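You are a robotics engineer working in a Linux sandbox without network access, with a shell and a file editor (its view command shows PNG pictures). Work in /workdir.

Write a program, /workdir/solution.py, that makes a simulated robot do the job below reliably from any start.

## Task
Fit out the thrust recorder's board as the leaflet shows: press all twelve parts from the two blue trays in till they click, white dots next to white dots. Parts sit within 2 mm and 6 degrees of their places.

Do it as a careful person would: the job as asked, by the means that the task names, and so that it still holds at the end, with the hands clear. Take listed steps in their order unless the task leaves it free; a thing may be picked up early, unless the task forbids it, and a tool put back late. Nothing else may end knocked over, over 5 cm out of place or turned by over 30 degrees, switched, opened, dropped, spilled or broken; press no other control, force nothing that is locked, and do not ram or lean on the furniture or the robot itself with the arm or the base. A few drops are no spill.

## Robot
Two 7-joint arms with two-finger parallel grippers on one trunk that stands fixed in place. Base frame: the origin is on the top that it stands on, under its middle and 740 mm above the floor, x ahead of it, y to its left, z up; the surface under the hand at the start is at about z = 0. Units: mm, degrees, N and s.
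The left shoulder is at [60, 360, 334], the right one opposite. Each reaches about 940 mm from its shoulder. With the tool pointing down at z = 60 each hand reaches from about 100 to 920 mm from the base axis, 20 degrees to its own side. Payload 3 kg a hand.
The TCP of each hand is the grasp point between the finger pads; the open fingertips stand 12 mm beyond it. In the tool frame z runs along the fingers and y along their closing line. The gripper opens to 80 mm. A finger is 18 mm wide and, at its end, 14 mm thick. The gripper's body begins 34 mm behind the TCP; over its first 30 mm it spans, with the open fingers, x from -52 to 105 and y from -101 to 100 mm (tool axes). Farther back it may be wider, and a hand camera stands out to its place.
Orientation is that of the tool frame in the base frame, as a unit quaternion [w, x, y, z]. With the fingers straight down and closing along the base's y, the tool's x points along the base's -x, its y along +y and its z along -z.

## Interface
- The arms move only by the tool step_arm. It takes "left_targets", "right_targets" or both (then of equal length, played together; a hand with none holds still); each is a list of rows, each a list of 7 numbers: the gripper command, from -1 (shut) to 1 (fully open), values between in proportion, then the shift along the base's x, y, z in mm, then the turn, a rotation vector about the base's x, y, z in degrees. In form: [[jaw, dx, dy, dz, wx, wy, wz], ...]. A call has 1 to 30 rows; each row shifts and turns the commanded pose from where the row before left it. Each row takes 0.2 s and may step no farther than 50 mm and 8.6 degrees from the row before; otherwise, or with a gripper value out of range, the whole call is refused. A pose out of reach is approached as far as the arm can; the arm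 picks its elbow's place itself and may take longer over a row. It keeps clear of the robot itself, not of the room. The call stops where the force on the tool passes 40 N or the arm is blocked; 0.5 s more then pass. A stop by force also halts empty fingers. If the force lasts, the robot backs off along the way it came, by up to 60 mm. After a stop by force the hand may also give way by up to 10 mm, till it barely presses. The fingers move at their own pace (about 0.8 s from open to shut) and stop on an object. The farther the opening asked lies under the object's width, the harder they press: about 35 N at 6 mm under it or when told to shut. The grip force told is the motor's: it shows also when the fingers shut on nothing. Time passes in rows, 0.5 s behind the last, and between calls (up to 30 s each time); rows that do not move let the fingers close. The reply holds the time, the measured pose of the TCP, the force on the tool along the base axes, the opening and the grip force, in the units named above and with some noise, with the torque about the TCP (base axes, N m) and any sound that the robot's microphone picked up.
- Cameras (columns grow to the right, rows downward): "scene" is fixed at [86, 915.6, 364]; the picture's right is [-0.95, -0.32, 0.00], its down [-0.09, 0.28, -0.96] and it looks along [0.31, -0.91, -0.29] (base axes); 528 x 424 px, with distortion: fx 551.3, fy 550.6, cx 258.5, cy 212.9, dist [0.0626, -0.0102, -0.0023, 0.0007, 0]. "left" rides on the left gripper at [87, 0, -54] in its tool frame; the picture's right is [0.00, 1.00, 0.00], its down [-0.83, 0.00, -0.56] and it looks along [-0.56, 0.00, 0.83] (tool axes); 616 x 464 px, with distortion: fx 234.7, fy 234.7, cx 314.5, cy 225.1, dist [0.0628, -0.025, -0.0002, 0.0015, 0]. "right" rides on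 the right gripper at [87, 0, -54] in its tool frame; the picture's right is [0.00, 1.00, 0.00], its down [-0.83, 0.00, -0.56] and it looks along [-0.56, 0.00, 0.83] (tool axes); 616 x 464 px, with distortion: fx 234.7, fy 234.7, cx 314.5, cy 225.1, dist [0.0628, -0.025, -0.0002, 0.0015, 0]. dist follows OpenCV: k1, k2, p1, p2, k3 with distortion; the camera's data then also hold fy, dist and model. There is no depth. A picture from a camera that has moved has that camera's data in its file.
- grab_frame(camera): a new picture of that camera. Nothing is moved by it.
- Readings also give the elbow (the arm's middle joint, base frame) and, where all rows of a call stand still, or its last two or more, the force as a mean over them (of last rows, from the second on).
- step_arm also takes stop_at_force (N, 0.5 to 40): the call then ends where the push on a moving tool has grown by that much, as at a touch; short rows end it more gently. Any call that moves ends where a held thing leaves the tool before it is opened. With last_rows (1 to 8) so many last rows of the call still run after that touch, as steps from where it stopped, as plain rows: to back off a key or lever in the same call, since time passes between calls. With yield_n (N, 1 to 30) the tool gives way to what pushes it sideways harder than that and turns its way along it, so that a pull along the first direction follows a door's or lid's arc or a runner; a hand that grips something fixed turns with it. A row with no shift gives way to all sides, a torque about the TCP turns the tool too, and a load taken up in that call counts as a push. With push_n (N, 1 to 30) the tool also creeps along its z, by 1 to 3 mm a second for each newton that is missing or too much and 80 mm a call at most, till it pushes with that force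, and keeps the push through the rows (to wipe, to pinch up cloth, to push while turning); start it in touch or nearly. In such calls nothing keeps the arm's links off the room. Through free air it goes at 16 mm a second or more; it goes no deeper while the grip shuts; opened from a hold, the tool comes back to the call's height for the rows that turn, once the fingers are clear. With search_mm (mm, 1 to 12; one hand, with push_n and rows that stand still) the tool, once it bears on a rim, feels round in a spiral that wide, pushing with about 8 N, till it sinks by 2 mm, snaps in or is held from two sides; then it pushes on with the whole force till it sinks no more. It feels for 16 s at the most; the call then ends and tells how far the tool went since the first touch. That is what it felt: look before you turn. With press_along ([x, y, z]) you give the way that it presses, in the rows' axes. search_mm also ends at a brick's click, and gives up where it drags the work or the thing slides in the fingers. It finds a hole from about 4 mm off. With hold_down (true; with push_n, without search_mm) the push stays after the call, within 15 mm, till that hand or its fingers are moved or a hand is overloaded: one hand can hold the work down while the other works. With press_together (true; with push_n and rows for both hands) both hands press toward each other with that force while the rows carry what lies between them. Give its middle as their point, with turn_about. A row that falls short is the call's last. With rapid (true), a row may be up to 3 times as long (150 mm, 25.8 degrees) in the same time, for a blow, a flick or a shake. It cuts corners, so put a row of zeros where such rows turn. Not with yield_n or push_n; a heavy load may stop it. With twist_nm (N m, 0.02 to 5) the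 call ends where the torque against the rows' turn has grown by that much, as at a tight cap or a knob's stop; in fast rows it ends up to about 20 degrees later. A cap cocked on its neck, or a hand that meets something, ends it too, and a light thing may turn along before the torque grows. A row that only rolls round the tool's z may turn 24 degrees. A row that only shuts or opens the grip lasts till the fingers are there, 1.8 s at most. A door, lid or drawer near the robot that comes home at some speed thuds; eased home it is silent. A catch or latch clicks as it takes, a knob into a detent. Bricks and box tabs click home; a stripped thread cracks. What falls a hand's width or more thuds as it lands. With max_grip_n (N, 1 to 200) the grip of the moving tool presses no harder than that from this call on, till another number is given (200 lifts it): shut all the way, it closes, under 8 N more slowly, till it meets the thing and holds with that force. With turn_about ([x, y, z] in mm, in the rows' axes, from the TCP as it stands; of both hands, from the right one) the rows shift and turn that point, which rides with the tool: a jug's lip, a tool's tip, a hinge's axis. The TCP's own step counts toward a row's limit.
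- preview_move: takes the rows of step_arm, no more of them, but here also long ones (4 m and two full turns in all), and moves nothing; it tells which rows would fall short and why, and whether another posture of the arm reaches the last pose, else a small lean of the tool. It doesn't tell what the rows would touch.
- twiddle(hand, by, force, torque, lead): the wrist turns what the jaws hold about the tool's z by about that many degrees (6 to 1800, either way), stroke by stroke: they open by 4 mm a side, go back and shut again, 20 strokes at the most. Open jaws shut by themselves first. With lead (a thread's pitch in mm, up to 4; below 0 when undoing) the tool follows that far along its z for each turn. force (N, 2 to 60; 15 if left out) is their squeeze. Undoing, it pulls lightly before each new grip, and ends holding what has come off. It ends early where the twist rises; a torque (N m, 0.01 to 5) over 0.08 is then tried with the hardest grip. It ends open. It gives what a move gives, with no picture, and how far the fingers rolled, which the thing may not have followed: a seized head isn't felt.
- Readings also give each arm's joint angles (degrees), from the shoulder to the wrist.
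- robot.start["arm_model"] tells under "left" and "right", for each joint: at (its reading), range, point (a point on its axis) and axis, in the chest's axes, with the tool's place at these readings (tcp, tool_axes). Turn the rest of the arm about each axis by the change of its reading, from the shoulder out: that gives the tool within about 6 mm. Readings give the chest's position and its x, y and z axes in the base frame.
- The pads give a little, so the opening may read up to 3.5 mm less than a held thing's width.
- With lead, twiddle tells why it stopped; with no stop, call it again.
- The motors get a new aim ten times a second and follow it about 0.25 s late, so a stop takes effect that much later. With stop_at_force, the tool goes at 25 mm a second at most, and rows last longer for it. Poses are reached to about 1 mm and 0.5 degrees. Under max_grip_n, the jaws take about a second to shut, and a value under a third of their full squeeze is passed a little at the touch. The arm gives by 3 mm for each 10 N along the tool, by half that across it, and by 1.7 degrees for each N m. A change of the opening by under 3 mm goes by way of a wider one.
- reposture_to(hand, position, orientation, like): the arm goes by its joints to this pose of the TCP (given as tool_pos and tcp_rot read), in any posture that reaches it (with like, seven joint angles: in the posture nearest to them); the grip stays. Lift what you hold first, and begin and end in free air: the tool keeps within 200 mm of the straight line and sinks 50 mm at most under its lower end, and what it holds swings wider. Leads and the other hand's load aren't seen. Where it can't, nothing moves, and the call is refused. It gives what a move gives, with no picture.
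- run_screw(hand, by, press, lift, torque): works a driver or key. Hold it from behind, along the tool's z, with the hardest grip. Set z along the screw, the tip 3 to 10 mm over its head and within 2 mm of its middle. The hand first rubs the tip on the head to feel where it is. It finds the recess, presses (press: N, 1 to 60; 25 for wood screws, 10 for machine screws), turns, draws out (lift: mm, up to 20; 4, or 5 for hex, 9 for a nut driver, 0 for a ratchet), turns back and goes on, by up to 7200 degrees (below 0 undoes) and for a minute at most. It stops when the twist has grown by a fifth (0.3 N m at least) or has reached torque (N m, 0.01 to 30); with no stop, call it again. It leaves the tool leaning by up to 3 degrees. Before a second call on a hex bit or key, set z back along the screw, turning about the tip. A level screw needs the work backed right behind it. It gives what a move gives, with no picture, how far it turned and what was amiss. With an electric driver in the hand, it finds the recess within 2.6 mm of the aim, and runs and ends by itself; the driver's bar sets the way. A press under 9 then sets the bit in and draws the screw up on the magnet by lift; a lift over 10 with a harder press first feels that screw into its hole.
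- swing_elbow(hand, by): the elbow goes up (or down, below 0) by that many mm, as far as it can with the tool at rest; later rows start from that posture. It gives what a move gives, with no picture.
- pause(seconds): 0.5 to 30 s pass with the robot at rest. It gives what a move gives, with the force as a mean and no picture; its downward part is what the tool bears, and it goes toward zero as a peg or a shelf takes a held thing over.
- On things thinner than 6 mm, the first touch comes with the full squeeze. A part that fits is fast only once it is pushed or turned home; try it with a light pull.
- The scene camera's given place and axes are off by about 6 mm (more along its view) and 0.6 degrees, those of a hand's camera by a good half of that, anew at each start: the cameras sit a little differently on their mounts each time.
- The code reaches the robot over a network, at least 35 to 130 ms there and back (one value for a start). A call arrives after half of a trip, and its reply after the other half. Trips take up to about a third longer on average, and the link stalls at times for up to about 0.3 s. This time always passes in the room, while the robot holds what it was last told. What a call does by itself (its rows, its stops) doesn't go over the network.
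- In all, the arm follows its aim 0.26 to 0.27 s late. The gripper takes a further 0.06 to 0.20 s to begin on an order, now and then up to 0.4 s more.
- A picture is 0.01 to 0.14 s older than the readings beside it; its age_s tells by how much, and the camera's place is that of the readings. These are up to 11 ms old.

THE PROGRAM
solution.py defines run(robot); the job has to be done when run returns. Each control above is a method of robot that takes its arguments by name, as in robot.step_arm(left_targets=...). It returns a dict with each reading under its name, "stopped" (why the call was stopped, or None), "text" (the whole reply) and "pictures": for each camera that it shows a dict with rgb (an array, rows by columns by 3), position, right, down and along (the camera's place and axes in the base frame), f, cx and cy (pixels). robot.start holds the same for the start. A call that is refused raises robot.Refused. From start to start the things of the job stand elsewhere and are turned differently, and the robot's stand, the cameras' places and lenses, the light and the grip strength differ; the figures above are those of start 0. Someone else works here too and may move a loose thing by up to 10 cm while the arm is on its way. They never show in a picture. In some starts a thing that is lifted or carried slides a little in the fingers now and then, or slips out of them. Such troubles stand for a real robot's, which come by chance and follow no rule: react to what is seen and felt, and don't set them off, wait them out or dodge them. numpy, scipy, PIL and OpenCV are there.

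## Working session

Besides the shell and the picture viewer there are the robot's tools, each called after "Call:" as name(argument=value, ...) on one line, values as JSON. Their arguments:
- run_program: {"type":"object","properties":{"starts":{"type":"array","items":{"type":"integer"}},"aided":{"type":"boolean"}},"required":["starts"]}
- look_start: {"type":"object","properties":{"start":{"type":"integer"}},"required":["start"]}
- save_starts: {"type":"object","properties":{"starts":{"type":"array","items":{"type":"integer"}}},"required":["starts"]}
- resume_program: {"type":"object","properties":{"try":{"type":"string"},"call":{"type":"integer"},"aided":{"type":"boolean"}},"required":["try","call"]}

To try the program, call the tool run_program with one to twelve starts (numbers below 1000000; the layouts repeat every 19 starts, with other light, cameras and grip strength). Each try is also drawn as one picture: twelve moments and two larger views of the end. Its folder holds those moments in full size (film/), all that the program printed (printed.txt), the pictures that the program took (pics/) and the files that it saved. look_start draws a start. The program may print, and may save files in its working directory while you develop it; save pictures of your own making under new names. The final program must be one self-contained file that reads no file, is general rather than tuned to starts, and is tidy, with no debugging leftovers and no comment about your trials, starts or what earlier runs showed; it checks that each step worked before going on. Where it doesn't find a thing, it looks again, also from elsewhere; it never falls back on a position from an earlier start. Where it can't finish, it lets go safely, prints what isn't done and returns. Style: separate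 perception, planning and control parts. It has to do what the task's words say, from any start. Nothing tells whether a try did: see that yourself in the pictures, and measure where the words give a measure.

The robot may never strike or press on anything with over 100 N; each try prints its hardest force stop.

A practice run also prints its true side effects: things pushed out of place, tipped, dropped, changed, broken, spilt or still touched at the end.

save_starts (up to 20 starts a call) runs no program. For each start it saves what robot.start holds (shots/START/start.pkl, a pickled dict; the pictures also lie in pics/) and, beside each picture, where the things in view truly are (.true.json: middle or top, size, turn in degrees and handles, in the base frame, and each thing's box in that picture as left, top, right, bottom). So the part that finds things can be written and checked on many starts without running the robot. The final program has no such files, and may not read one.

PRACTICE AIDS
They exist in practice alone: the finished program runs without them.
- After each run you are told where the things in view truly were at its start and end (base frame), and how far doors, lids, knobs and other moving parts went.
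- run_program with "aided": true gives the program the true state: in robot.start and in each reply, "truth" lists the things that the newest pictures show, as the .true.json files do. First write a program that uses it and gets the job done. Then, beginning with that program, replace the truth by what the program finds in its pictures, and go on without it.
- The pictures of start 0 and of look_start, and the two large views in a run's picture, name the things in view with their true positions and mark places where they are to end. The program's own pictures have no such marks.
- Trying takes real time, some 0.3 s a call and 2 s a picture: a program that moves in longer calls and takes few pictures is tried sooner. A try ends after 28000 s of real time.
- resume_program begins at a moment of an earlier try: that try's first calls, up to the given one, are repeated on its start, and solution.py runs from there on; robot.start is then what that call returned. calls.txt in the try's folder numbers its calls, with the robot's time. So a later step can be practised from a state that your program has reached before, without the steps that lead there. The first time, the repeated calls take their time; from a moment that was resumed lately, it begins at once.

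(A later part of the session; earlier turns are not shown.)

```bash
cd /workdir && wc -l src/* dev/*.py && cat src/a_head.py src/b_shape.py src/c_things.py
```

```text
   91 src/a_head.py
   86 src/b_shape.py
  142 src/c_things.py
  198 src/d_view.py
  158 src/e_board.py
   79 src/f_parts.py
  115 src/m_room.py
   41 src/n_sight.py
  107 src/o_holds.py
  101 src/r_arm.py
   45 dev/ba0.py
   28 dev/ba1.py
   44 dev/base.py
   43 dev/bfit.py
   47 dev/cal0.py
   38 dev/cam.py
   22 dev/col.py
   23 dev/col2.py
   14 dev/crops.py
   25 dev/lib.py
   69 dev/mfit.py
   47 dev/mfit2.py
   16 dev/mfit3.py
    9 dev/show.py
    8 dev/t_cal.py
   25 dev/t_fit.py
   10 dev/t_rec.py
   12 dev/tab.py
   50 dev/x_1.py
   37 dev/x_2.py
  104 dev/x_common.py
   20 dev/x_data.py
 1854 total
"""Fits out the thrust recorder's board: finds the twelve parts, turns them pins-down and presses them in.

The file has four parts: knowledge of the things, perception, planning and control. Units are mm, degrees and N.
"""
import copy
import functools
import itertools

import cv2
import numpy as np
from scipy.optimize import least_squares
from scipy.spatial.transform import Rotation

# ======================================================================================================================
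# Geometry
# ======================================================================================================================

X, Y, Z = np.eye(3)


def first(pair):
    return pair[0]


def rot(vector):
    """Rotation matrix of a rotation vector in degrees."""
    return cv2.Rodrigues(np.radians(np.asarray(vector, float)))[0]


def rotvec(matrix):
    """Rotation vector, in degrees, of a rotation matrix."""
    return Rotation.from_matrix(matrix).as_rotvec(degrees=True)


def norm(vector):
    return float(np.linalg.norm(vector))


def unit(vector):
    return np.asarray(vector, float) / max(norm(vector), 1e-9)


def angle_between(a, b):
    return float(np.degrees(np.arccos(np.clip(unit(a) @ unit(b), -1, 1))))


def heading(vector):
    """Direction of a vector as seen from above."""
    return float(np.degrees(np.arctan2(vector[1], vector[0])))


def wrap(angle):
    return (angle + 180) % 360 - 180


def skew(v):
    return np.array([[0, -v[2], v[1]], [v[2], 0, -v[0]], [-v[1], v[0], 0.]])


def least_turn(a, b):
    """The smallest rotation that takes direction a to direction b."""
    return rot(unit(np.cross(a, b)) * angle_between(a, b))


class Pose:
    """A rigid placement. `a @ b` chains two of them, `a(points)` maps points."""

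    def __init__(self, p=(0, 0, 0), R=np.eye(3)):
        self.p, self.R = np.array(p, float), np.array(R, float)

    def __matmul__(self, other):
        return Pose(self(other.p), self.R @ other.R)

    def __call__(self, points):
        return np.asarray(points, float) @ self.R.T + self.p

    def inv(self):
        return Pose(-self.p @ self.R, self.R.T)

    def shifted(self, shift):
        return Pose(self.p + shift, self.R)

    def nudged(self, twist):
        """Shifted by twist[:3] and turned about its own origin by twist[3:], both in the outer axes."""
        return Pose(self.p + twist[:3], rot(twist[3:]) @ self.R)

    def twist_to(self, other):
        return np.r_[other.p - self.p, rotvec(other.R @ self.R.T)]

    def at_height(self, z):
        return Pose([self.p[0], self.p[1], z], self.R)


# ======================================================================================================================
# The things: shapes of the parts, the board and the hands
# ======================================================================================================================

class Solid:
    """A convex piece of a shape. Each face is (corners, normal, shade); faces of one shade share their colour."""

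    def __init__(self, material, faces):
        self.faces = [(np.array(c, float), np.array(n, float), (material, shade)) for c, n, shade in faces]
        corners = np.vstack([face[0] for face in self.faces])
        self.low, self.high = corners.min(0), corners.max(0)

    def mark(self, material, corners, normal):
        """Paints a flat patch on one of the faces."""
        self.faces.append((np.array(corners, float), np.array(normal, float), (material, 'mark')))
        return self

    def shifted(self, shift):
        moved = copy.copy(self)
        moved.faces = [(corners + shift, normal, shade) for corners, normal, shade in self.faces]
        moved.low, moved.high = self.low + shift, self.high + shift
        return moved


def rectangle(centre, a, b):
    return [np.add(centre, i * np.asarray(a) + j * np.asarray(b)) for i, j in ((-1, -1), (1, -1), (1, 1), (-1, 1))]


def circle(x, y, z, radius, count=12):
    turn = np.arange(count) * 2 * np.pi / count
    radius *= 1 + 3.3 / count ** 2
    return np.c_[x + radius * np.cos(turn), y + radius * np.sin(turn), np.full(count, float(z))]


def block(material, x, y, length, width, z0, z1, plain=False):
    centre, half = np.array([x, y, (z0 + z1) / 2]), np.diag([length, width, z1 - z0]) / 2
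    return Solid(material, [(rectangle(centre + sign * half[k], half[k - 1], half[k - 2]), sign * np.eye(3)[k],
                             '' if plain else '-+'[sign > 0] + 'xyz'[k]) for k in range(3) for sign in (-1, 1)])


def drum(material, x, y, radius, z0, z1, count=16):
    low, high = circle(x, y, z0, radius, count), circle(x, y, z1, radius, count)
    faces = [([low[k - 1], low[k], high[k], high[k - 1]], unit(low[k - 1] + low[k] - 2 * low.mean(0)), f'side{k // 2}')
             for k in range(count)]
    return Solid(material, faces + [(low, -Z, '-z'), (high, Z, '+z')])


class Shape:
    """A set of solids that can be drawn as a picture of shade numbers."""

    def __init__(self, solids):
        self.solids = solids
        faces = [(k, *face) for k, solid in enumerate(solids) for face in solid.faces]
        self.shades = sorted({face[3] for face in faces})
        self.materials = [shade[0] for shade in self.shades]
        self.corners = np.vstack([face[1] for face in faces])
        ends = np.cumsum([len(face[1]) for face in faces])
        self.spans = list(zip(np.r_[0, ends[:-1]], ends))
        self.solid_of = np.array([face[0] for face in faces])
        self.normals = np.array([face[2] for face in faces])
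        self.offsets = np.array([face[1][0] @ face[2] for face in faces])
        self.shade_of = [self.shades.index(face[3]) + 1 for face in faces]
        self.low = np.array([solid.low for solid in solids])
        self.high = np.array([solid.high for solid in solids])
        self.bounds = np.array([self.low.min(0), self.high.max(0)])
        self.box = np.array(list(itertools.product(*self.bounds.T)))
        self.middle = self.bounds.mean(0)

    def faces_toward(self, eye):
        """The faces that an eye at this place sees from the front, the farthest first."""
        level = np.maximum(abs(self.low[:, 2] - eye[2]), abs(self.high[:, 2] - eye[2]))
        gap = np.linalg.norm(np.maximum(0, np.maximum(self.low - eye, eye - self.high))[:, :2], axis=1)
        rank = np.argsort(np.lexsort((-gap, -level.round(1))))
        front = np.flatnonzero(self.normals @ eye > self.offsets)
        return front[np.argsort(rank[self.solid_of[front]], kind='stable')]

    def draw(self, pixels, eye, size, fine=1):
        """Shade numbers (0 for nothing) on a canvas `fine` times as fine as the pixels that the corners fall on."""
        canvas = np.zeros((size[0] * fine, size[1] * fine), np.uint8)
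        points = np.round(((pixels + .5) * fine - .5) * 16).astype(np.int32)
        for face in self.faces_toward(eye):
            start, end = self.spans[face]
            cv2.fillConvexPoly(canvas, points[start:end], self.shade_of[face], cv2.LINE_8, 4)
        return canvas


# A part's frame: z up from the tips of its pins, x along its length, and its white dot toward -x, -y.
# The board's frame: z up from the table, x and y to the right and up as in the leaflet's picture from above.

PIN_LENGTH = 5.
DECK_Z, SOCKET_Z, SHAFT_Z = 18., 24.5, 36.
BOARD_SIZE = np.array([216., 146.])
TRAY_SIZE, TRAY_FLOOR_Z, TRAY_RIM_Z, TRAY_RIM_WIDTH = 220., 4., 14., 4.
FINGER_REACH, FINGER_WIDTH, FINGER_THICKNESS, FULL_OPENING = 12., 18., 14., 80.


class Kind:
    """A kind of part. `body` is the box that the fingers hold, `key` the turn after which it fits again."""

    def __init__(self, name, colour, solids, body, key=360, is_round=False, seat_z=SOCKET_Z - PIN_LENGTH):
        self.name, self.colour, self.shape = name, colour, Shape(solids)
        length, width, z0, z1 = body
        self.body = np.array([[-length / 2, -width / 2, z0], [length / 2, width / 2, z1]])
        self.key, self.is_round, self.seat_z = key, is_round, seat_z
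        self.height = self.shape.bounds[1, 2]
        self.is_flat = z1 - z0 < 3


def pins(count, pitch, rows):
    return [block('gold', (k - (count - 1) / 2) * pitch, y, .7, .7, 0, PIN_LENGTH, plain=True)
            for k in range(count) for y in rows]


def dotted(solid, x, y):
    return solid.mark('white', circle(x, y, solid.high[2], 1.75), Z)


def module(name, colour, length, width, pin_count, fittings):
    rows = (2.5 - width / 2, width / 2 - 2.5)
    solids = pins(pin_count, 2.54, rows)
    solids += [block('black', 0, y, length - 5, 2.5, PIN_LENGTH, 7.5, plain=True) for y in rows]
    solids += [dotted(block(colour, 0, 0, length - .1, width - .1, 7.5, 9.1), 2.4 - length / 2, 2.3 - width / 2)]
    solids += [block(material, x, 0, a, b, 9.1, 9.1 + rise) for material, x, a, b, rise in fittings]
    return Kind(name, colour, solids, (length, width, 7.5, 9.1))


def plug_body():
    body = dotted(block('green', 0, 0, 20.8, 11.6, 5, 19.8), -8.1, -3.6)
    for x in (np.arange(4) - 1.5) * 5.1:
        body.mark('metal', circle(x, 1.4, 19.8, 1.9), Z)
        body.mark('black', rectangle([x, -5.8, 10.9], 1.55 * X, 2.15 * Z), -Y)
    return body


AMPLIFIER = module('amplifier', 'green', 30, 20, 9, [('black', 0, 10, 5.1, 1.6), ('tan', 10, 3.1, 6, 1.5)])
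CURRENT = module('current module', 'red', 26, 18, 8, [('black', 2, 10.4, 8.2, 3.5), ('metal', 10, 3, 8, 1.8)])
CLOCK = module('clock module', 'purple', 24, 22, 7, [('metal', 2, 13.1, 11.9, 3.4)])
DISPLAY = module('display', 'teal', 42, 26, 14, [('glass', 1.6, 33.5, 15.7, 2.3)])
PROCESSOR = module('processor', 'blue', 44, 19, 15,
                   [('metal', -17.8, 8, 7.6, 3.8), ('black', 2.9, 7, 7, 1.2), ('white', 12.9, 4, 5, 2)])
RELAY = Kind('relay', 'orange', pins(3, 6.2, (-5.4, 5.4)) + [dotted(block('orange', 0, 0, 18.8, 15.4, 5.5, 20.4), -6.4, -4.9)],
             (19, 15.5, 5.5, 20.5))
BUZZER = Kind('buzzer', 'black', pins(2, 6.2, (0,)) + [dotted(drum('black', 0, 0, 6.8, 5.3, 14.9), -3.25, -3.25).mark(
    'metal', circle(0, 0, 14.9, 1.2), Z)],
              (14, 14, 5, 15), is_round=True)
PLUG = Kind('terminal plug', 'green', pins(4, 5.1, (0,)) + [plug_body()], (21, 12, 5, 20))
FUSE = Kind('fuse', 'yellow', [block('metal', x, 0, 4.7, .8, 0, 5.5, plain=True) for x in (-4.7, 4.7)]
            + [block('yellow', 0, 0, 18.3, 3.6, 5.5, 15.3), block('yellow', 0, 0, 19, 5, 15.3, 17.2)],
            (19, 5, 5.5, 17.2), key=180)
KNOB = Kind('knob', 'metal', [drum('ribs', 0, 0, 8.5, 0, 12.6), drum('cap', 0, 0, 8.1, 12.6, 14.6)],
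            (17, 17, 0, 14.6), key=0, is_round=True, seat_z=26.)
KINDS = (AMPLIFIER, CURRENT, FUSE, CLOCK, PROCESSOR, RELAY, BUZZER, DISPLAY, PLUG, KNOB)


class Socket:
    """A place on the board: `shape` is what stands there, `seat` the pose of the part once it is home."""

    def __init__(self, label, kind, x, y, material=None, length=0., rows=(0,), dot=None):
        self.label, self.kind, self.seat = label, kind, Pose([x, y, kind.seat_z])
        if material is None:
            solids = [block('metal', x, y, 12, 12, DECK_Z, SOCKET_Z), drum('metal', x, y, 3, SOCKET_Z, 34.5, 12)]
        else:
            solids = [block(material, x, y + row, length, 4.85, DECK_Z, SOCKET_Z).mark(
                'gold', rectangle([x, y + row, SOCKET_Z], (length / 2 - 2.4) * X, Y), Z) for row in rows]
        if dot:
            solids.append(Solid('white', [(circle(x - dot[0], y - dot[1], DECK_Z, 1.75), Z, 'mark')]))
        self.shape = Shape(solids)
        self.fitted = Shape([solid for solid in solids if solid.high[2] <= SOCKET_Z]
                            + [solid.shifted(self.seat.p) for solid in kind.shape.solids if solid.high[2] > 5.6])


def double_socket(label, kind, x, y):
    length, width = np.ceil(2 * kind.body[1, :2])
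    return Socket(label, kind, x, y, 'black', length - 1.6, (2.5 - width / 2, width / 2 - 2.5),
                  (length / 2 + 3, width / 2 + 1))


SOCKETS = (  # in the order of the leaflet's steps
    double_socket('THRUST', AMPLIFIER, -68, 44),
    double_socket('TORQUE', AMPLIFIER, -22, 44),
    Socket('FUSE', FUSE, 70, 44, 'white', 19),
    double_socket('CURRENT', CURRENT, 24, 44),
    double_socket('CLOCK', CLOCK, -14, 0),
    double_socket('CPU', PROCESSOR, -66, 0),
    double_socket('RELAY', RELAY, 30, 0),
    Socket('BUZZER', BUZZER, -6, -44, 'black', 11.4, dot=(8, 7)),
    double_socket('DISPLAY', DISPLAY, -60, -44),
    Socket('MOTOR', PLUG, 74, 0, 'green', 20.4, dot=(13.5, 7)),
    Socket('POWER', PLUG, 74, -44, 'green', 20.4, dot=(13.5, 7)),
    Socket('MENU', KNOB, 33, -44),
)
DECK = Shape([block('deck', 0, 0, 208, 138, 16.4, DECK_Z)])


def finger_solids(opening):
    """The two fingers in the tool's frame: tip, middle and root."""
    pieces = ((0, FINGER_THICKNESS, FINGER_WIDTH, -9, FINGER_REACH), (6, 21, 20, -22, -9), (8, 28, 22, -36, -22))
    return [block('hand', 0, side * (opening / 2 + (inner + outer) / 2), width, outer - inner, z0, z1)
            for side in (-1, 1) for inner, outer, width, z0, z1 in pieces]


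HAND_SOLIDS = [block('hand', 0, 0, 42, 204, -108, -34), block('hand', -36, 0, 32, 36, -84, -43),
               block('hand', 97, 0, 36, 34, -82, -46), block('hand', 52, 0, 60, 12, -102, -70)]
WRIST_SOLIDS = [block('hand', 0, 0, 100, 100, -270, -108)]


class Paint:
    """How a material looks: its usual colour, how much shading changes it, and how much white glare it may add."""

    def __init__(self, colour, shading=.25, glare=.05, tint=.07):
        self.colour = np.array(colour, np.float32)
        spread = shading ** 2 * np.outer(colour, colour) + glare ** 2 + np.diag((tint * self.colour) ** 2 + .015 ** 2)
        self.root = np.linalg.cholesky(np.linalg.inv(spread)).astype(np.float32)

    def likelihood(self, image):
        return np.exp(-.5 * (((image - self.colour) @ self.root) ** 2).sum(-1)) * np.prod(np.diag(self.root)) / 15.75


PAINTS = {
    'black': Paint((.12, .12, .12)), 'white': Paint((.8, .8, .78)), 'metal': Paint((.5, .5, .5)),
    'gold': Paint((.33, .28, .16)), 'green': Paint((.25, .48, .23)), 'red': Paint((.58, .17, .15)),
    'blue': Paint((.17, .25, .5)), 'purple': Paint((.33, .2, .42)), 'teal': Paint((.15, .42, .41)),
    'orange': Paint((.78, .43, .24)), 'yellow': Paint((.75, .63, .12)), 'tan': Paint((.55, .4, .25)),
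    'cap': Paint((.7, .7, .68)), 'glass': Paint((.1, .1, .11)), 'ribs': Paint((.4, .38, .35)), 'deck': Paint((.45, .3, .18)),
    'tray': Paint((.5, .63, .76)), 'wood': Paint((.66, .48, .28)),
}
```

```bash
cd /workdir && cat src/d_view.py src/e_board.py
```

```text
# ======================================================================================================================
# Perception: pictures, and fitting shapes to them
# ======================================================================================================================

def blur(image, sigma):
    return cv2.GaussianBlur(image, (0, 0), sigma, borderType=cv2.BORDER_REPLICATE).reshape(image.shape)


def grow(mask, radius):
    kernel = cv2.getStructuringElement(cv2.MORPH_ELLIPSE, (2 * radius + 1, 2 * radius + 1))
    return cv2.dilate(mask.astype(np.uint8), kernel) > 0


def fill_in(image, known):
    """The image with its unknown pixels replaced by the nearby known ones."""
    weight = known.astype(np.float32)[..., None]
    both = np.concatenate([image * weight, weight], axis=2)
    size = (both.shape[1], both.shape[0])
    wide = cv2.resize(blur(cv2.resize(both, None, fx=.25, fy=.25, interpolation=cv2.INTER_AREA), 2.), size)
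    mix = blur(both, 1.5) + 3e-3 * wide + 1e-6 * both.mean((0, 1))
    return mix[..., :3] / np.maximum(mix[..., 3:], 1e-12)


class View:
    """A picture freed of lens distortion, with the pose of its camera. `clear` marks the pixels that may be used."""

    lens_maps = {}

    def __init__(self, picture, mount=Pose()):
        u, _, vt = np.linalg.svd(np.array([picture['right'], picture['down'], picture['along']], float).T)
        self.told = Pose(picture['position'], u @ vt)
        self.camera = self.told @ mount
        self.focal = np.array([picture['f'], picture.get('fy', picture['f'])])
        self.centre = np.array([picture['cx'], picture['cy']])
        self.size = picture['rgb'].shape[:2]
        lens = (*self.focal, *self.centre, *picture.get('dist', np.zeros(5)), *self.size)
        if lens not in self.lens_maps:
            matrix = np.array([[lens[0], 0, lens[2]], [0, lens[1], lens[3]], [0, 0, 1]])
            self.lens_maps[lens] = cv2.initUndistortRectifyMap(matrix, np.array(lens[4:9]), None, matrix,
                                                               self.size[::-1], cv2.CV_32FC1)
        across, down = self.lens_maps[lens]
        self.rgb = cv2.remap(np.ascontiguousarray(picture['rgb']), across, down, cv2.INTER_CUBIC,
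                             borderMode=cv2.BORDER_REPLICATE).astype(np.float32) / 255
        self.clear = (across > 1) & (across < self.size[1] - 2) & (down > 1) & (down < self.size[0] - 2)

    def mounted(self, mount):
        """The same view, with the camera at another place on its mount."""
        view = copy.copy(self)
        view.camera = self.told @ mount
        return view

    def depth(self, points):
        return (np.asarray(points, float) - self.camera.p) @ self.camera.R[:, 2]

    def project(self, points):
        local = (np.asarray(points, float) - self.camera.p) @ self.camera.R
        return local[..., :2] / np.maximum(local[..., 2:], 1.) * self.focal + self.centre

    def rays(self, pixels):
        """Directions through the pixels, scaled to a depth of one."""
        flat = (np.asarray(pixels, float) - self.centre) / self.focal
        return np.concatenate([flat, np.ones(flat.shape[:-1] + (1,))], axis=-1) @ self.camera.R.T

    def on_level(self, pixels, z):
        rays = self.rays(pixels)
        return self.camera.p + rays * ((z - self.camera.p[2]) / np.minimum(rays[..., 2:], -1e-3))

    def sees(self, points):
        """Which of the points fall on usable pixels."""
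        u, v = np.moveaxis(np.round(self.project(points)).astype(int), -1, 0)
        inside = (self.depth(points) > 20) & (u >= 0) & (u < self.size[1]) & (v >= 0) & (v < self.size[0])
        return inside & self.clear[np.clip(v, 0, self.size[0] - 1), np.clip(u, 0, self.size[1] - 1)]

    def outline(self, shape, pose):
        """The pixels that a shape covers."""
        mask = np.zeros(self.size, np.uint8)
        for low, high in zip(shape.low, shape.high):
            corners = pose(list(itertools.product(*zip(low, high))))
            corners = corners[self.depth(corners) > 5]
            if len(corners) > 2:
                pixels = np.clip(self.project(corners), -9000, 9000)
                cv2.fillConvexPoly(mask, cv2.convexHull(np.round(pixels).astype(np.int32)), 1)
        return mask > 0


class Patch:
    """The piece of a view round one shape. It compares the picture with a drawing of the shape at a given pose."""

    SOFTNESS = .85
    OUTLIER = .07

    def __init__(self, view, shape, pose, margin=12, hidden=None):
        self.view, self.shape = view, shape
        corners = pose(shape.box)
        pixels = view.project(corners)
        self.origin = np.maximum(np.floor(pixels.min(0)) - margin, 0).astype(int)
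        end = np.minimum(np.ceil(pixels.max(0)) + margin, view.size[::-1]).astype(int)
        self.usable = bool(view.depth(corners).min() > 20 and (end - self.origin).min() > margin + 4)
        if self.usable:
            self.window = np.s_[self.origin[1]:end[1], self.origin[0]:end[0]]
            self.image = view.rgb[self.window]
            self.clear = view.clear[self.window] & (True if hidden is None else ~hidden[self.window])
            self.size = self.clear.shape
            self.usable = self.clear.mean() > .15

    def draw(self, pose, fine=1):
        pixels = self.view.project(pose(self.shape.corners)) - self.origin
        return self.shape.draw(pixels, pose.inv()(self.view.camera.p), self.size, fine)

    def cover(self, pose, fine=4):
        """The shades that are in view, and for each how much of each pixel it covers."""
        canvas = self.draw(pose, fine)
        rows, columns = np.nonzero(canvas)
        numbers = canvas[rows, columns]
        shades = np.flatnonzero(np.bincount(numbers, minlength=1))
        cells = ((rows // fine) * self.size[1] + columns // fine) * len(shades) + np.searchsorted(shades, numbers)
        counts = np.bincount(cells, minlength=self.clear.size * len(shades))
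        return shades - 1, counts.reshape(*self.size, len(shades)).astype(np.float32) / fine ** 2

    def compare(self, pose, coarse=0., fine=4):
        """Paints the drawing in the colours that suit the picture best; gives what is left over and the edges."""
        shades, cover = self.cover(pose, fine)
        if not len(shades):
            return None
        behind = fill_in(self.image, self.clear & ~grow(cover.sum(2) > .2, 2 + int(coarse)))
        image = blur(self.image, coarse) if coarse else self.image
        cover = blur(cover, np.hypot(self.SOFTNESS, coarse))
        alpha = cover.sum(2)
        used = (alpha > .01) & ~grow(~self.clear, 1 + int(coarse))
        weights, own = cover[used], (image - (1 - alpha[..., None]) * behind)[used]
        mean = (weights.T @ image[used] + 1e-3) / (weights.sum(0)[:, None] + 2e-3)
        colours = np.linalg.solve(weights.T @ weights + .2 * np.eye(len(shades)), weights.T @ own + .2 * mean)
        painted = cover @ np.clip(colours, 0, 1).astype(np.float32)
        edges = [np.gradient(painted, axis=k)[used] - np.gradient(alpha, axis=k)[used][:, None] * behind[used]
                 for k in (1, 0)]
        return used, own - painted[used], edges

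    def surface(self, pose, rays):
        """Roughly where rays meet the shape, or pass it: their first points on the boxes round its solids."""
        eye, local = pose.inv()(self.view.camera.p), rays @ pose.R
        bulky = np.argsort(-np.prod(self.shape.high - self.shape.low, axis=1))[:4]
        steps = 1 / np.where(abs(local) < 1e-6, 1e-6, local)[:, None]
        one, two = (self.shape.low[bulky] - eye) * steps, (self.shape.high[bulky] - eye) * steps
        enter, leave = np.minimum(one, two).max(2), np.maximum(one, two).min(2)
        miss = np.maximum(enter - leave, 0)
        best = np.argmin(enter + 100 * miss, axis=1)
        depth = np.take_along_axis(enter - miss / 2, best[:, None], 1)
        span = self.view.depth(pose(self.shape.box))
        return self.view.camera.p + rays * np.clip(depth, span.min(), span.max())

    def equations(self, pose, coarse=0.):
        """Normal equations for the twist of the shape that would make the drawing match the picture better."""
        compared = self.compare(pose, coarse, 2 if coarse else 4)
        if compared is None:
            return np.zeros((6, 6)), np.zeros(6)
        used, rest, (du, dv) = compared
        sharp = (du ** 2 + dv ** 2).sum(1) > 1e-4 / (1 + coarse) ** 2
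        rest, du, dv = rest[sharp], du[sharp], dv[sharp]
        pixels = np.argwhere(used)[sharp, ::-1] + self.origin
        view = self.view
        points = self.surface(pose, view.rays(pixels))
        flat, axes = (pixels - view.centre) / view.focal, view.camera.R.T
        flows = [(axes[k] - flat[:, k:k + 1] * axes[2]) * (view.focal[k] / view.depth(points))[:, None] for k in (0, 1)]
        flows = [np.c_[flow, np.radians(np.cross(points - pose.p, flow))] for flow in flows]
        slopes = -(du[:, :, None] * flows[0][:, None] + dv[:, :, None] * flows[1][:, None])
        trust = 1 / np.sqrt(1 + (rest ** 2).sum(1) / self.OUTLIER ** 2) / .1 ** 2
        weighted = (slopes * trust[:, None, None]).reshape(-1, 6)
        return weighted.T @ slopes.reshape(-1, 6), weighted.T @ rest.ravel()

    def guarded_equations(self, pose, coarse=0.):
        """The same, allowing for the shape being a little untrue: above all, one view says little about distance."""
        matrix, pull = self.equations(pose, coarse)
        middle = pose(self.shape.middle)
        ray, doubt, lever = middle - self.view.camera.p, np.diag([.1] * 3 + [1.] * 3) ** 2, np.eye(6)
        doubt[:3, :3] += np.outer(ray, ray) * .025 ** 2
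        lever[:3, 3:] = np.radians(skew(middle - pose.p))
        damping = np.linalg.inv(np.eye(6) + matrix @ lever @ doubt @ lever.T)
        return damping @ matrix, damping @ pull


COARSE_TO_FINE = (2., 2., 2., 1., 1., 0., 0., 0., 0.)
FINE = (1., 0., 0., 0.)
FLAT = np.array([1, 1, 0, 0, 0, 1.])


def align(patches, pose, slack, steps=COARSE_TO_FINE, axes=np.eye(3)):
    """Moves a pose till its drawings match the patches. Slack is how far it may be off, along and about the axes."""
    frame = np.kron(np.eye(2), axes)
    stiffness = frame @ np.diag(1 / np.maximum(slack, 1e-3) ** 2) @ frame.T
    start = pose
    for coarse in steps:
        sums = [patch.guarded_equations(pose, coarse) for patch in patches if patch.usable]
        matrix = stiffness + sum(s[0] for s in sums)
        step = np.linalg.solve(matrix, stiffness @ pose.twist_to(start) + sum(s[1] for s in sums))
        pose = pose.nudged(1.3 * step / max(1, norm(step[:3]) / 2, norm(step[3:]) / 8))
    return pose


# ======================================================================================================================
# Perception: the board, and each camera's true place on its hand
# ======================================================================================================================

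class Chart:
    """A level rectangle of the room as a picture: columns grow along x and rows along y."""

    def __init__(self, low, high, pitch):
        self.low, self.pitch = np.array(low[:2], float), pitch
        self.size = tuple(np.ceil((np.array(high[:2]) - self.low) / pitch).astype(int)[::-1])

    def places(self, pixels, z=0.):
        flat = np.asarray(pixels, float) * self.pitch + self.low
        return np.concatenate([flat, np.full(flat.shape[:-1] + (1,), float(z))], axis=-1)

    def pixels(self, points):
        return (np.asarray(points, float)[..., :2] - self.low) / self.pitch

    def grid(self, z):
        return self.places(np.dstack(np.mgrid[:self.size[0], :self.size[1]][::-1]), z)

    def lay_out(self, views, z):
        """The views projected on a level, each place from the nearest camera that sees it; and where that is any."""
        grid = self.grid(z)
        image, nearest = np.zeros(self.size + (3,), np.float32), np.full(self.size, np.inf)
        for view in views:
            distance = np.where(view.sees(grid), np.linalg.norm(grid - view.camera.p, axis=2), np.inf)
            source = blur(view.rgb, max(.3, .4 * self.pitch * view.focal[0] / view.camera.p[2]))
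            warped = cv2.remap(source, view.project(grid).astype(np.float32), None, cv2.INTER_LINEAR)
            image[distance < nearest] = warped[distance < nearest]
            nearest = np.minimum(nearest, distance)
        return image, np.isfinite(nearest)


def contrast(image, known, sigma):
    """How much each pixel differs from its surroundings, whatever the light."""
    weight = known.astype(np.float32)[..., None]
    level = np.log(image + .1)
    return weight * np.clip(level - blur(level * weight, sigma) / np.maximum(blur(weight, sigma), 1e-3), -.8, .8)


def best_match(image, pattern):
    """Where a pattern fits a picture best: the likeness, from -1 to 1, and the pixel of the pattern's first corner."""
    _, product, _, (x, y) = cv2.minMaxLoc(cv2.matchTemplate(image, pattern, cv2.TM_CCORR))
    under = image[y:y + pattern.shape[0], x:x + pattern.shape[1]][pattern.any(axis=2)]
    return product / max(norm(under) * norm(pattern), 1e-6), np.array([x, y])


def board_shapes(seated):
    """What is to be seen of the board: the shape of each socket, or of the part in it, in the board's frame."""
    return [socket.fitted if socket in seated else socket.shape for socket in SOCKETS]


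def paint_board(project, eye, size, seated):
    """The board in its plain colours, and the pixels that it covers."""
    image, known = np.zeros(size + (3,), np.float32), np.zeros(size, bool)
    for shape in [DECK] + sorted(board_shapes(seated), key=lambda shape: -norm(shape.middle - eye)):
        canvas = shape.draw(project(shape.corners), eye, size)
        colours = np.array([PAINTS[material].colour for material in shape.materials])
        image[canvas > 0] = colours[canvas[canvas > 0] - 1]
        known |= canvas > 0
    return image, known


def search_board(view, seated):
    """Looks for the board, turned any way, in a view from above. Gives its likeness and its rough pose."""
    chart = Chart(view.camera.p - 340, view.camera.p + 340, 2.)
    scene = contrast(*chart.lay_out([view], SOCKET_Z), 5.)
    sheet = Chart([-130, -130], [130, 130], .5)
    image, known = (cv2.resize(layer.astype(np.float32), None, fx=.25, fy=.25, interpolation=cv2.INTER_AREA)
                    for layer in paint_board(sheet.pixels, 1e4 * Z, sheet.size, seated))
    pattern = blur(contrast(image, known > .99, 5.), .8)
    middle = np.array([64.625, 64.625])
    found = []
    for yaw in range(0, 360, 4):
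        turned = cv2.warpAffine(pattern, cv2.getRotationMatrix2D(tuple(middle), -yaw, 1), pattern.shape[:2])
        likeness, corner = best_match(scene, turned)
        found.append((likeness, Pose(chart.places(corner + middle), rot(Z * yaw))))
    best = max(found, key=first)[1]
    rival = max((one for one in found if norm(best.twist_to(one[1])[3:]) > 30), key=first)[1]
    return max((track_board(view, pose, seated) for pose in (best, rival)), key=first)


def shift_board(view, board, seated, reach=14):
    """Shifts a rough pose of the board to where a view shows it. Gives the likeness and that pose."""
    image, known = paint_board(lambda points: view.project(board(points)), board.inv()(view.camera.p), view.size, seated)
    known &= view.clear
    if known.sum() < 2000:
        return 0., board
    x, y, width, height = cv2.boundingRect(known.astype(np.uint8))
    pattern = blur(contrast(image, known, 8.), 1.)[y:y + height, x:x + width]
    scene = np.pad(contrast(view.rgb, view.clear & grow(known, 3), 8.), ((reach, reach), (reach, reach), (0, 0)))
    likeness, corner = best_match(scene[y:y + height + 2 * reach, x:x + width + 2 * reach], pattern)
    middle = np.argwhere(known).mean(0)[::-1]
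    return likeness, board.shifted(view.on_level(middle + corner - reach, DECK_Z) - view.on_level(middle, DECK_Z))


def track_board(view, board, seated):
    """As shift_board, and turns the pose too for as long as the likeness grows."""
    best = shift_board(view, board, seated)
    for step in (1.2, -1.2):
        for _ in range(5):
            turned = shift_board(view, Pose(best[1].p, rot(Z * step) @ best[1].R), seated)
            if turned[0] <= best[0]:
                break
            best = turned
    return best


def board_patches(view, board, seated):
    """A patch for each socket in view; its neighbours are kept out of it."""
    shapes = board_shapes(seated)
    outlines = [grow(view.outline(shape, board), 2) for shape in shapes]
    layers = np.sum(outlines, axis=0)
    patches = [Patch(view, shape, board, 8, layers > outline) for shape, outline in zip(shapes, outlines)
               if view.depth(board(shape.box)).min() > 20]
    return [patch for patch in patches if patch.usable]


def fit_board(view, board, seated, steps=COARSE_TO_FINE):
    """The exact pose of the board in a view, given a close one; and the patches that it rests on."""
    patches = board_patches(view, board, seated)
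    return align(patches, board, np.array([3, 3, .3, .1, .1, 2]), steps), patches


def calibrate(views, board):
    """Finds a camera's offset on its mount, and the board's pose, from views of the empty board from several sides.

    Gives the mount, the board's pose and how badly the views disagree (about 1 when all is well).
    """
    def likeness(depth):
        return sum(shift_board(view.mounted(Pose(depth * Z)), board, ())[0] for view in views[:3])

    mount = Pose(max(range(-12, 13, 3), key=likeness) * Z)
    for steps in (COARSE_TO_FINE[1:-2], FINE):
        sights = [sight_board(view.mounted(mount), board, steps) for view in views]

        def misfit(values):
            offset, pose = Pose().nudged(values[:6]), Pose(board.p * FLAT[:3], rot(Z * heading(board.R[:, 0]))).nudged(values[6:])
            gaps = [pose.twist_to(view.told @ offset @ seen) @ root for view, (seen, root) in zip(views, sights)]
            return np.r_[np.concatenate(gaps), values / np.array([4, 4, 6, .6, .6, .6, 20, 20, .7, .1, .1, 5])]

        solution = least_squares(misfit, np.zeros(12), loss='soft_l1', f_scale=2.)
        mount = Pose().nudged(solution.x[:6])
        board = Pose(board.p * FLAT[:3], rot(Z * heading(board.R[:, 0]))).nudged(solution.x[6:])
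    return mount, board, float(np.sqrt(np.mean(solution.fun ** 2)))


def sight_board(view, board, steps):
    """The empty board's pose in the camera's frame by one view alone, and the weights that this pose deserves."""
    pose = track_board(view, board, ())[1] if len(steps) > len(FINE) else board
    patches = board_patches(view, pose, ())
    pose = align(patches, pose, np.array([6, 6, 6, 2, 2, 2]), steps)
    weight = sum((patch.equations(pose)[0] for patch in patches), 1e-3 * np.eye(6))
    doubt = np.linalg.inv(weight) + np.diag([.12] * 3 + [.08] * 3) ** 2
    return view.camera.inv() @ pose, np.linalg.cholesky(np.linalg.inv(doubt))
```

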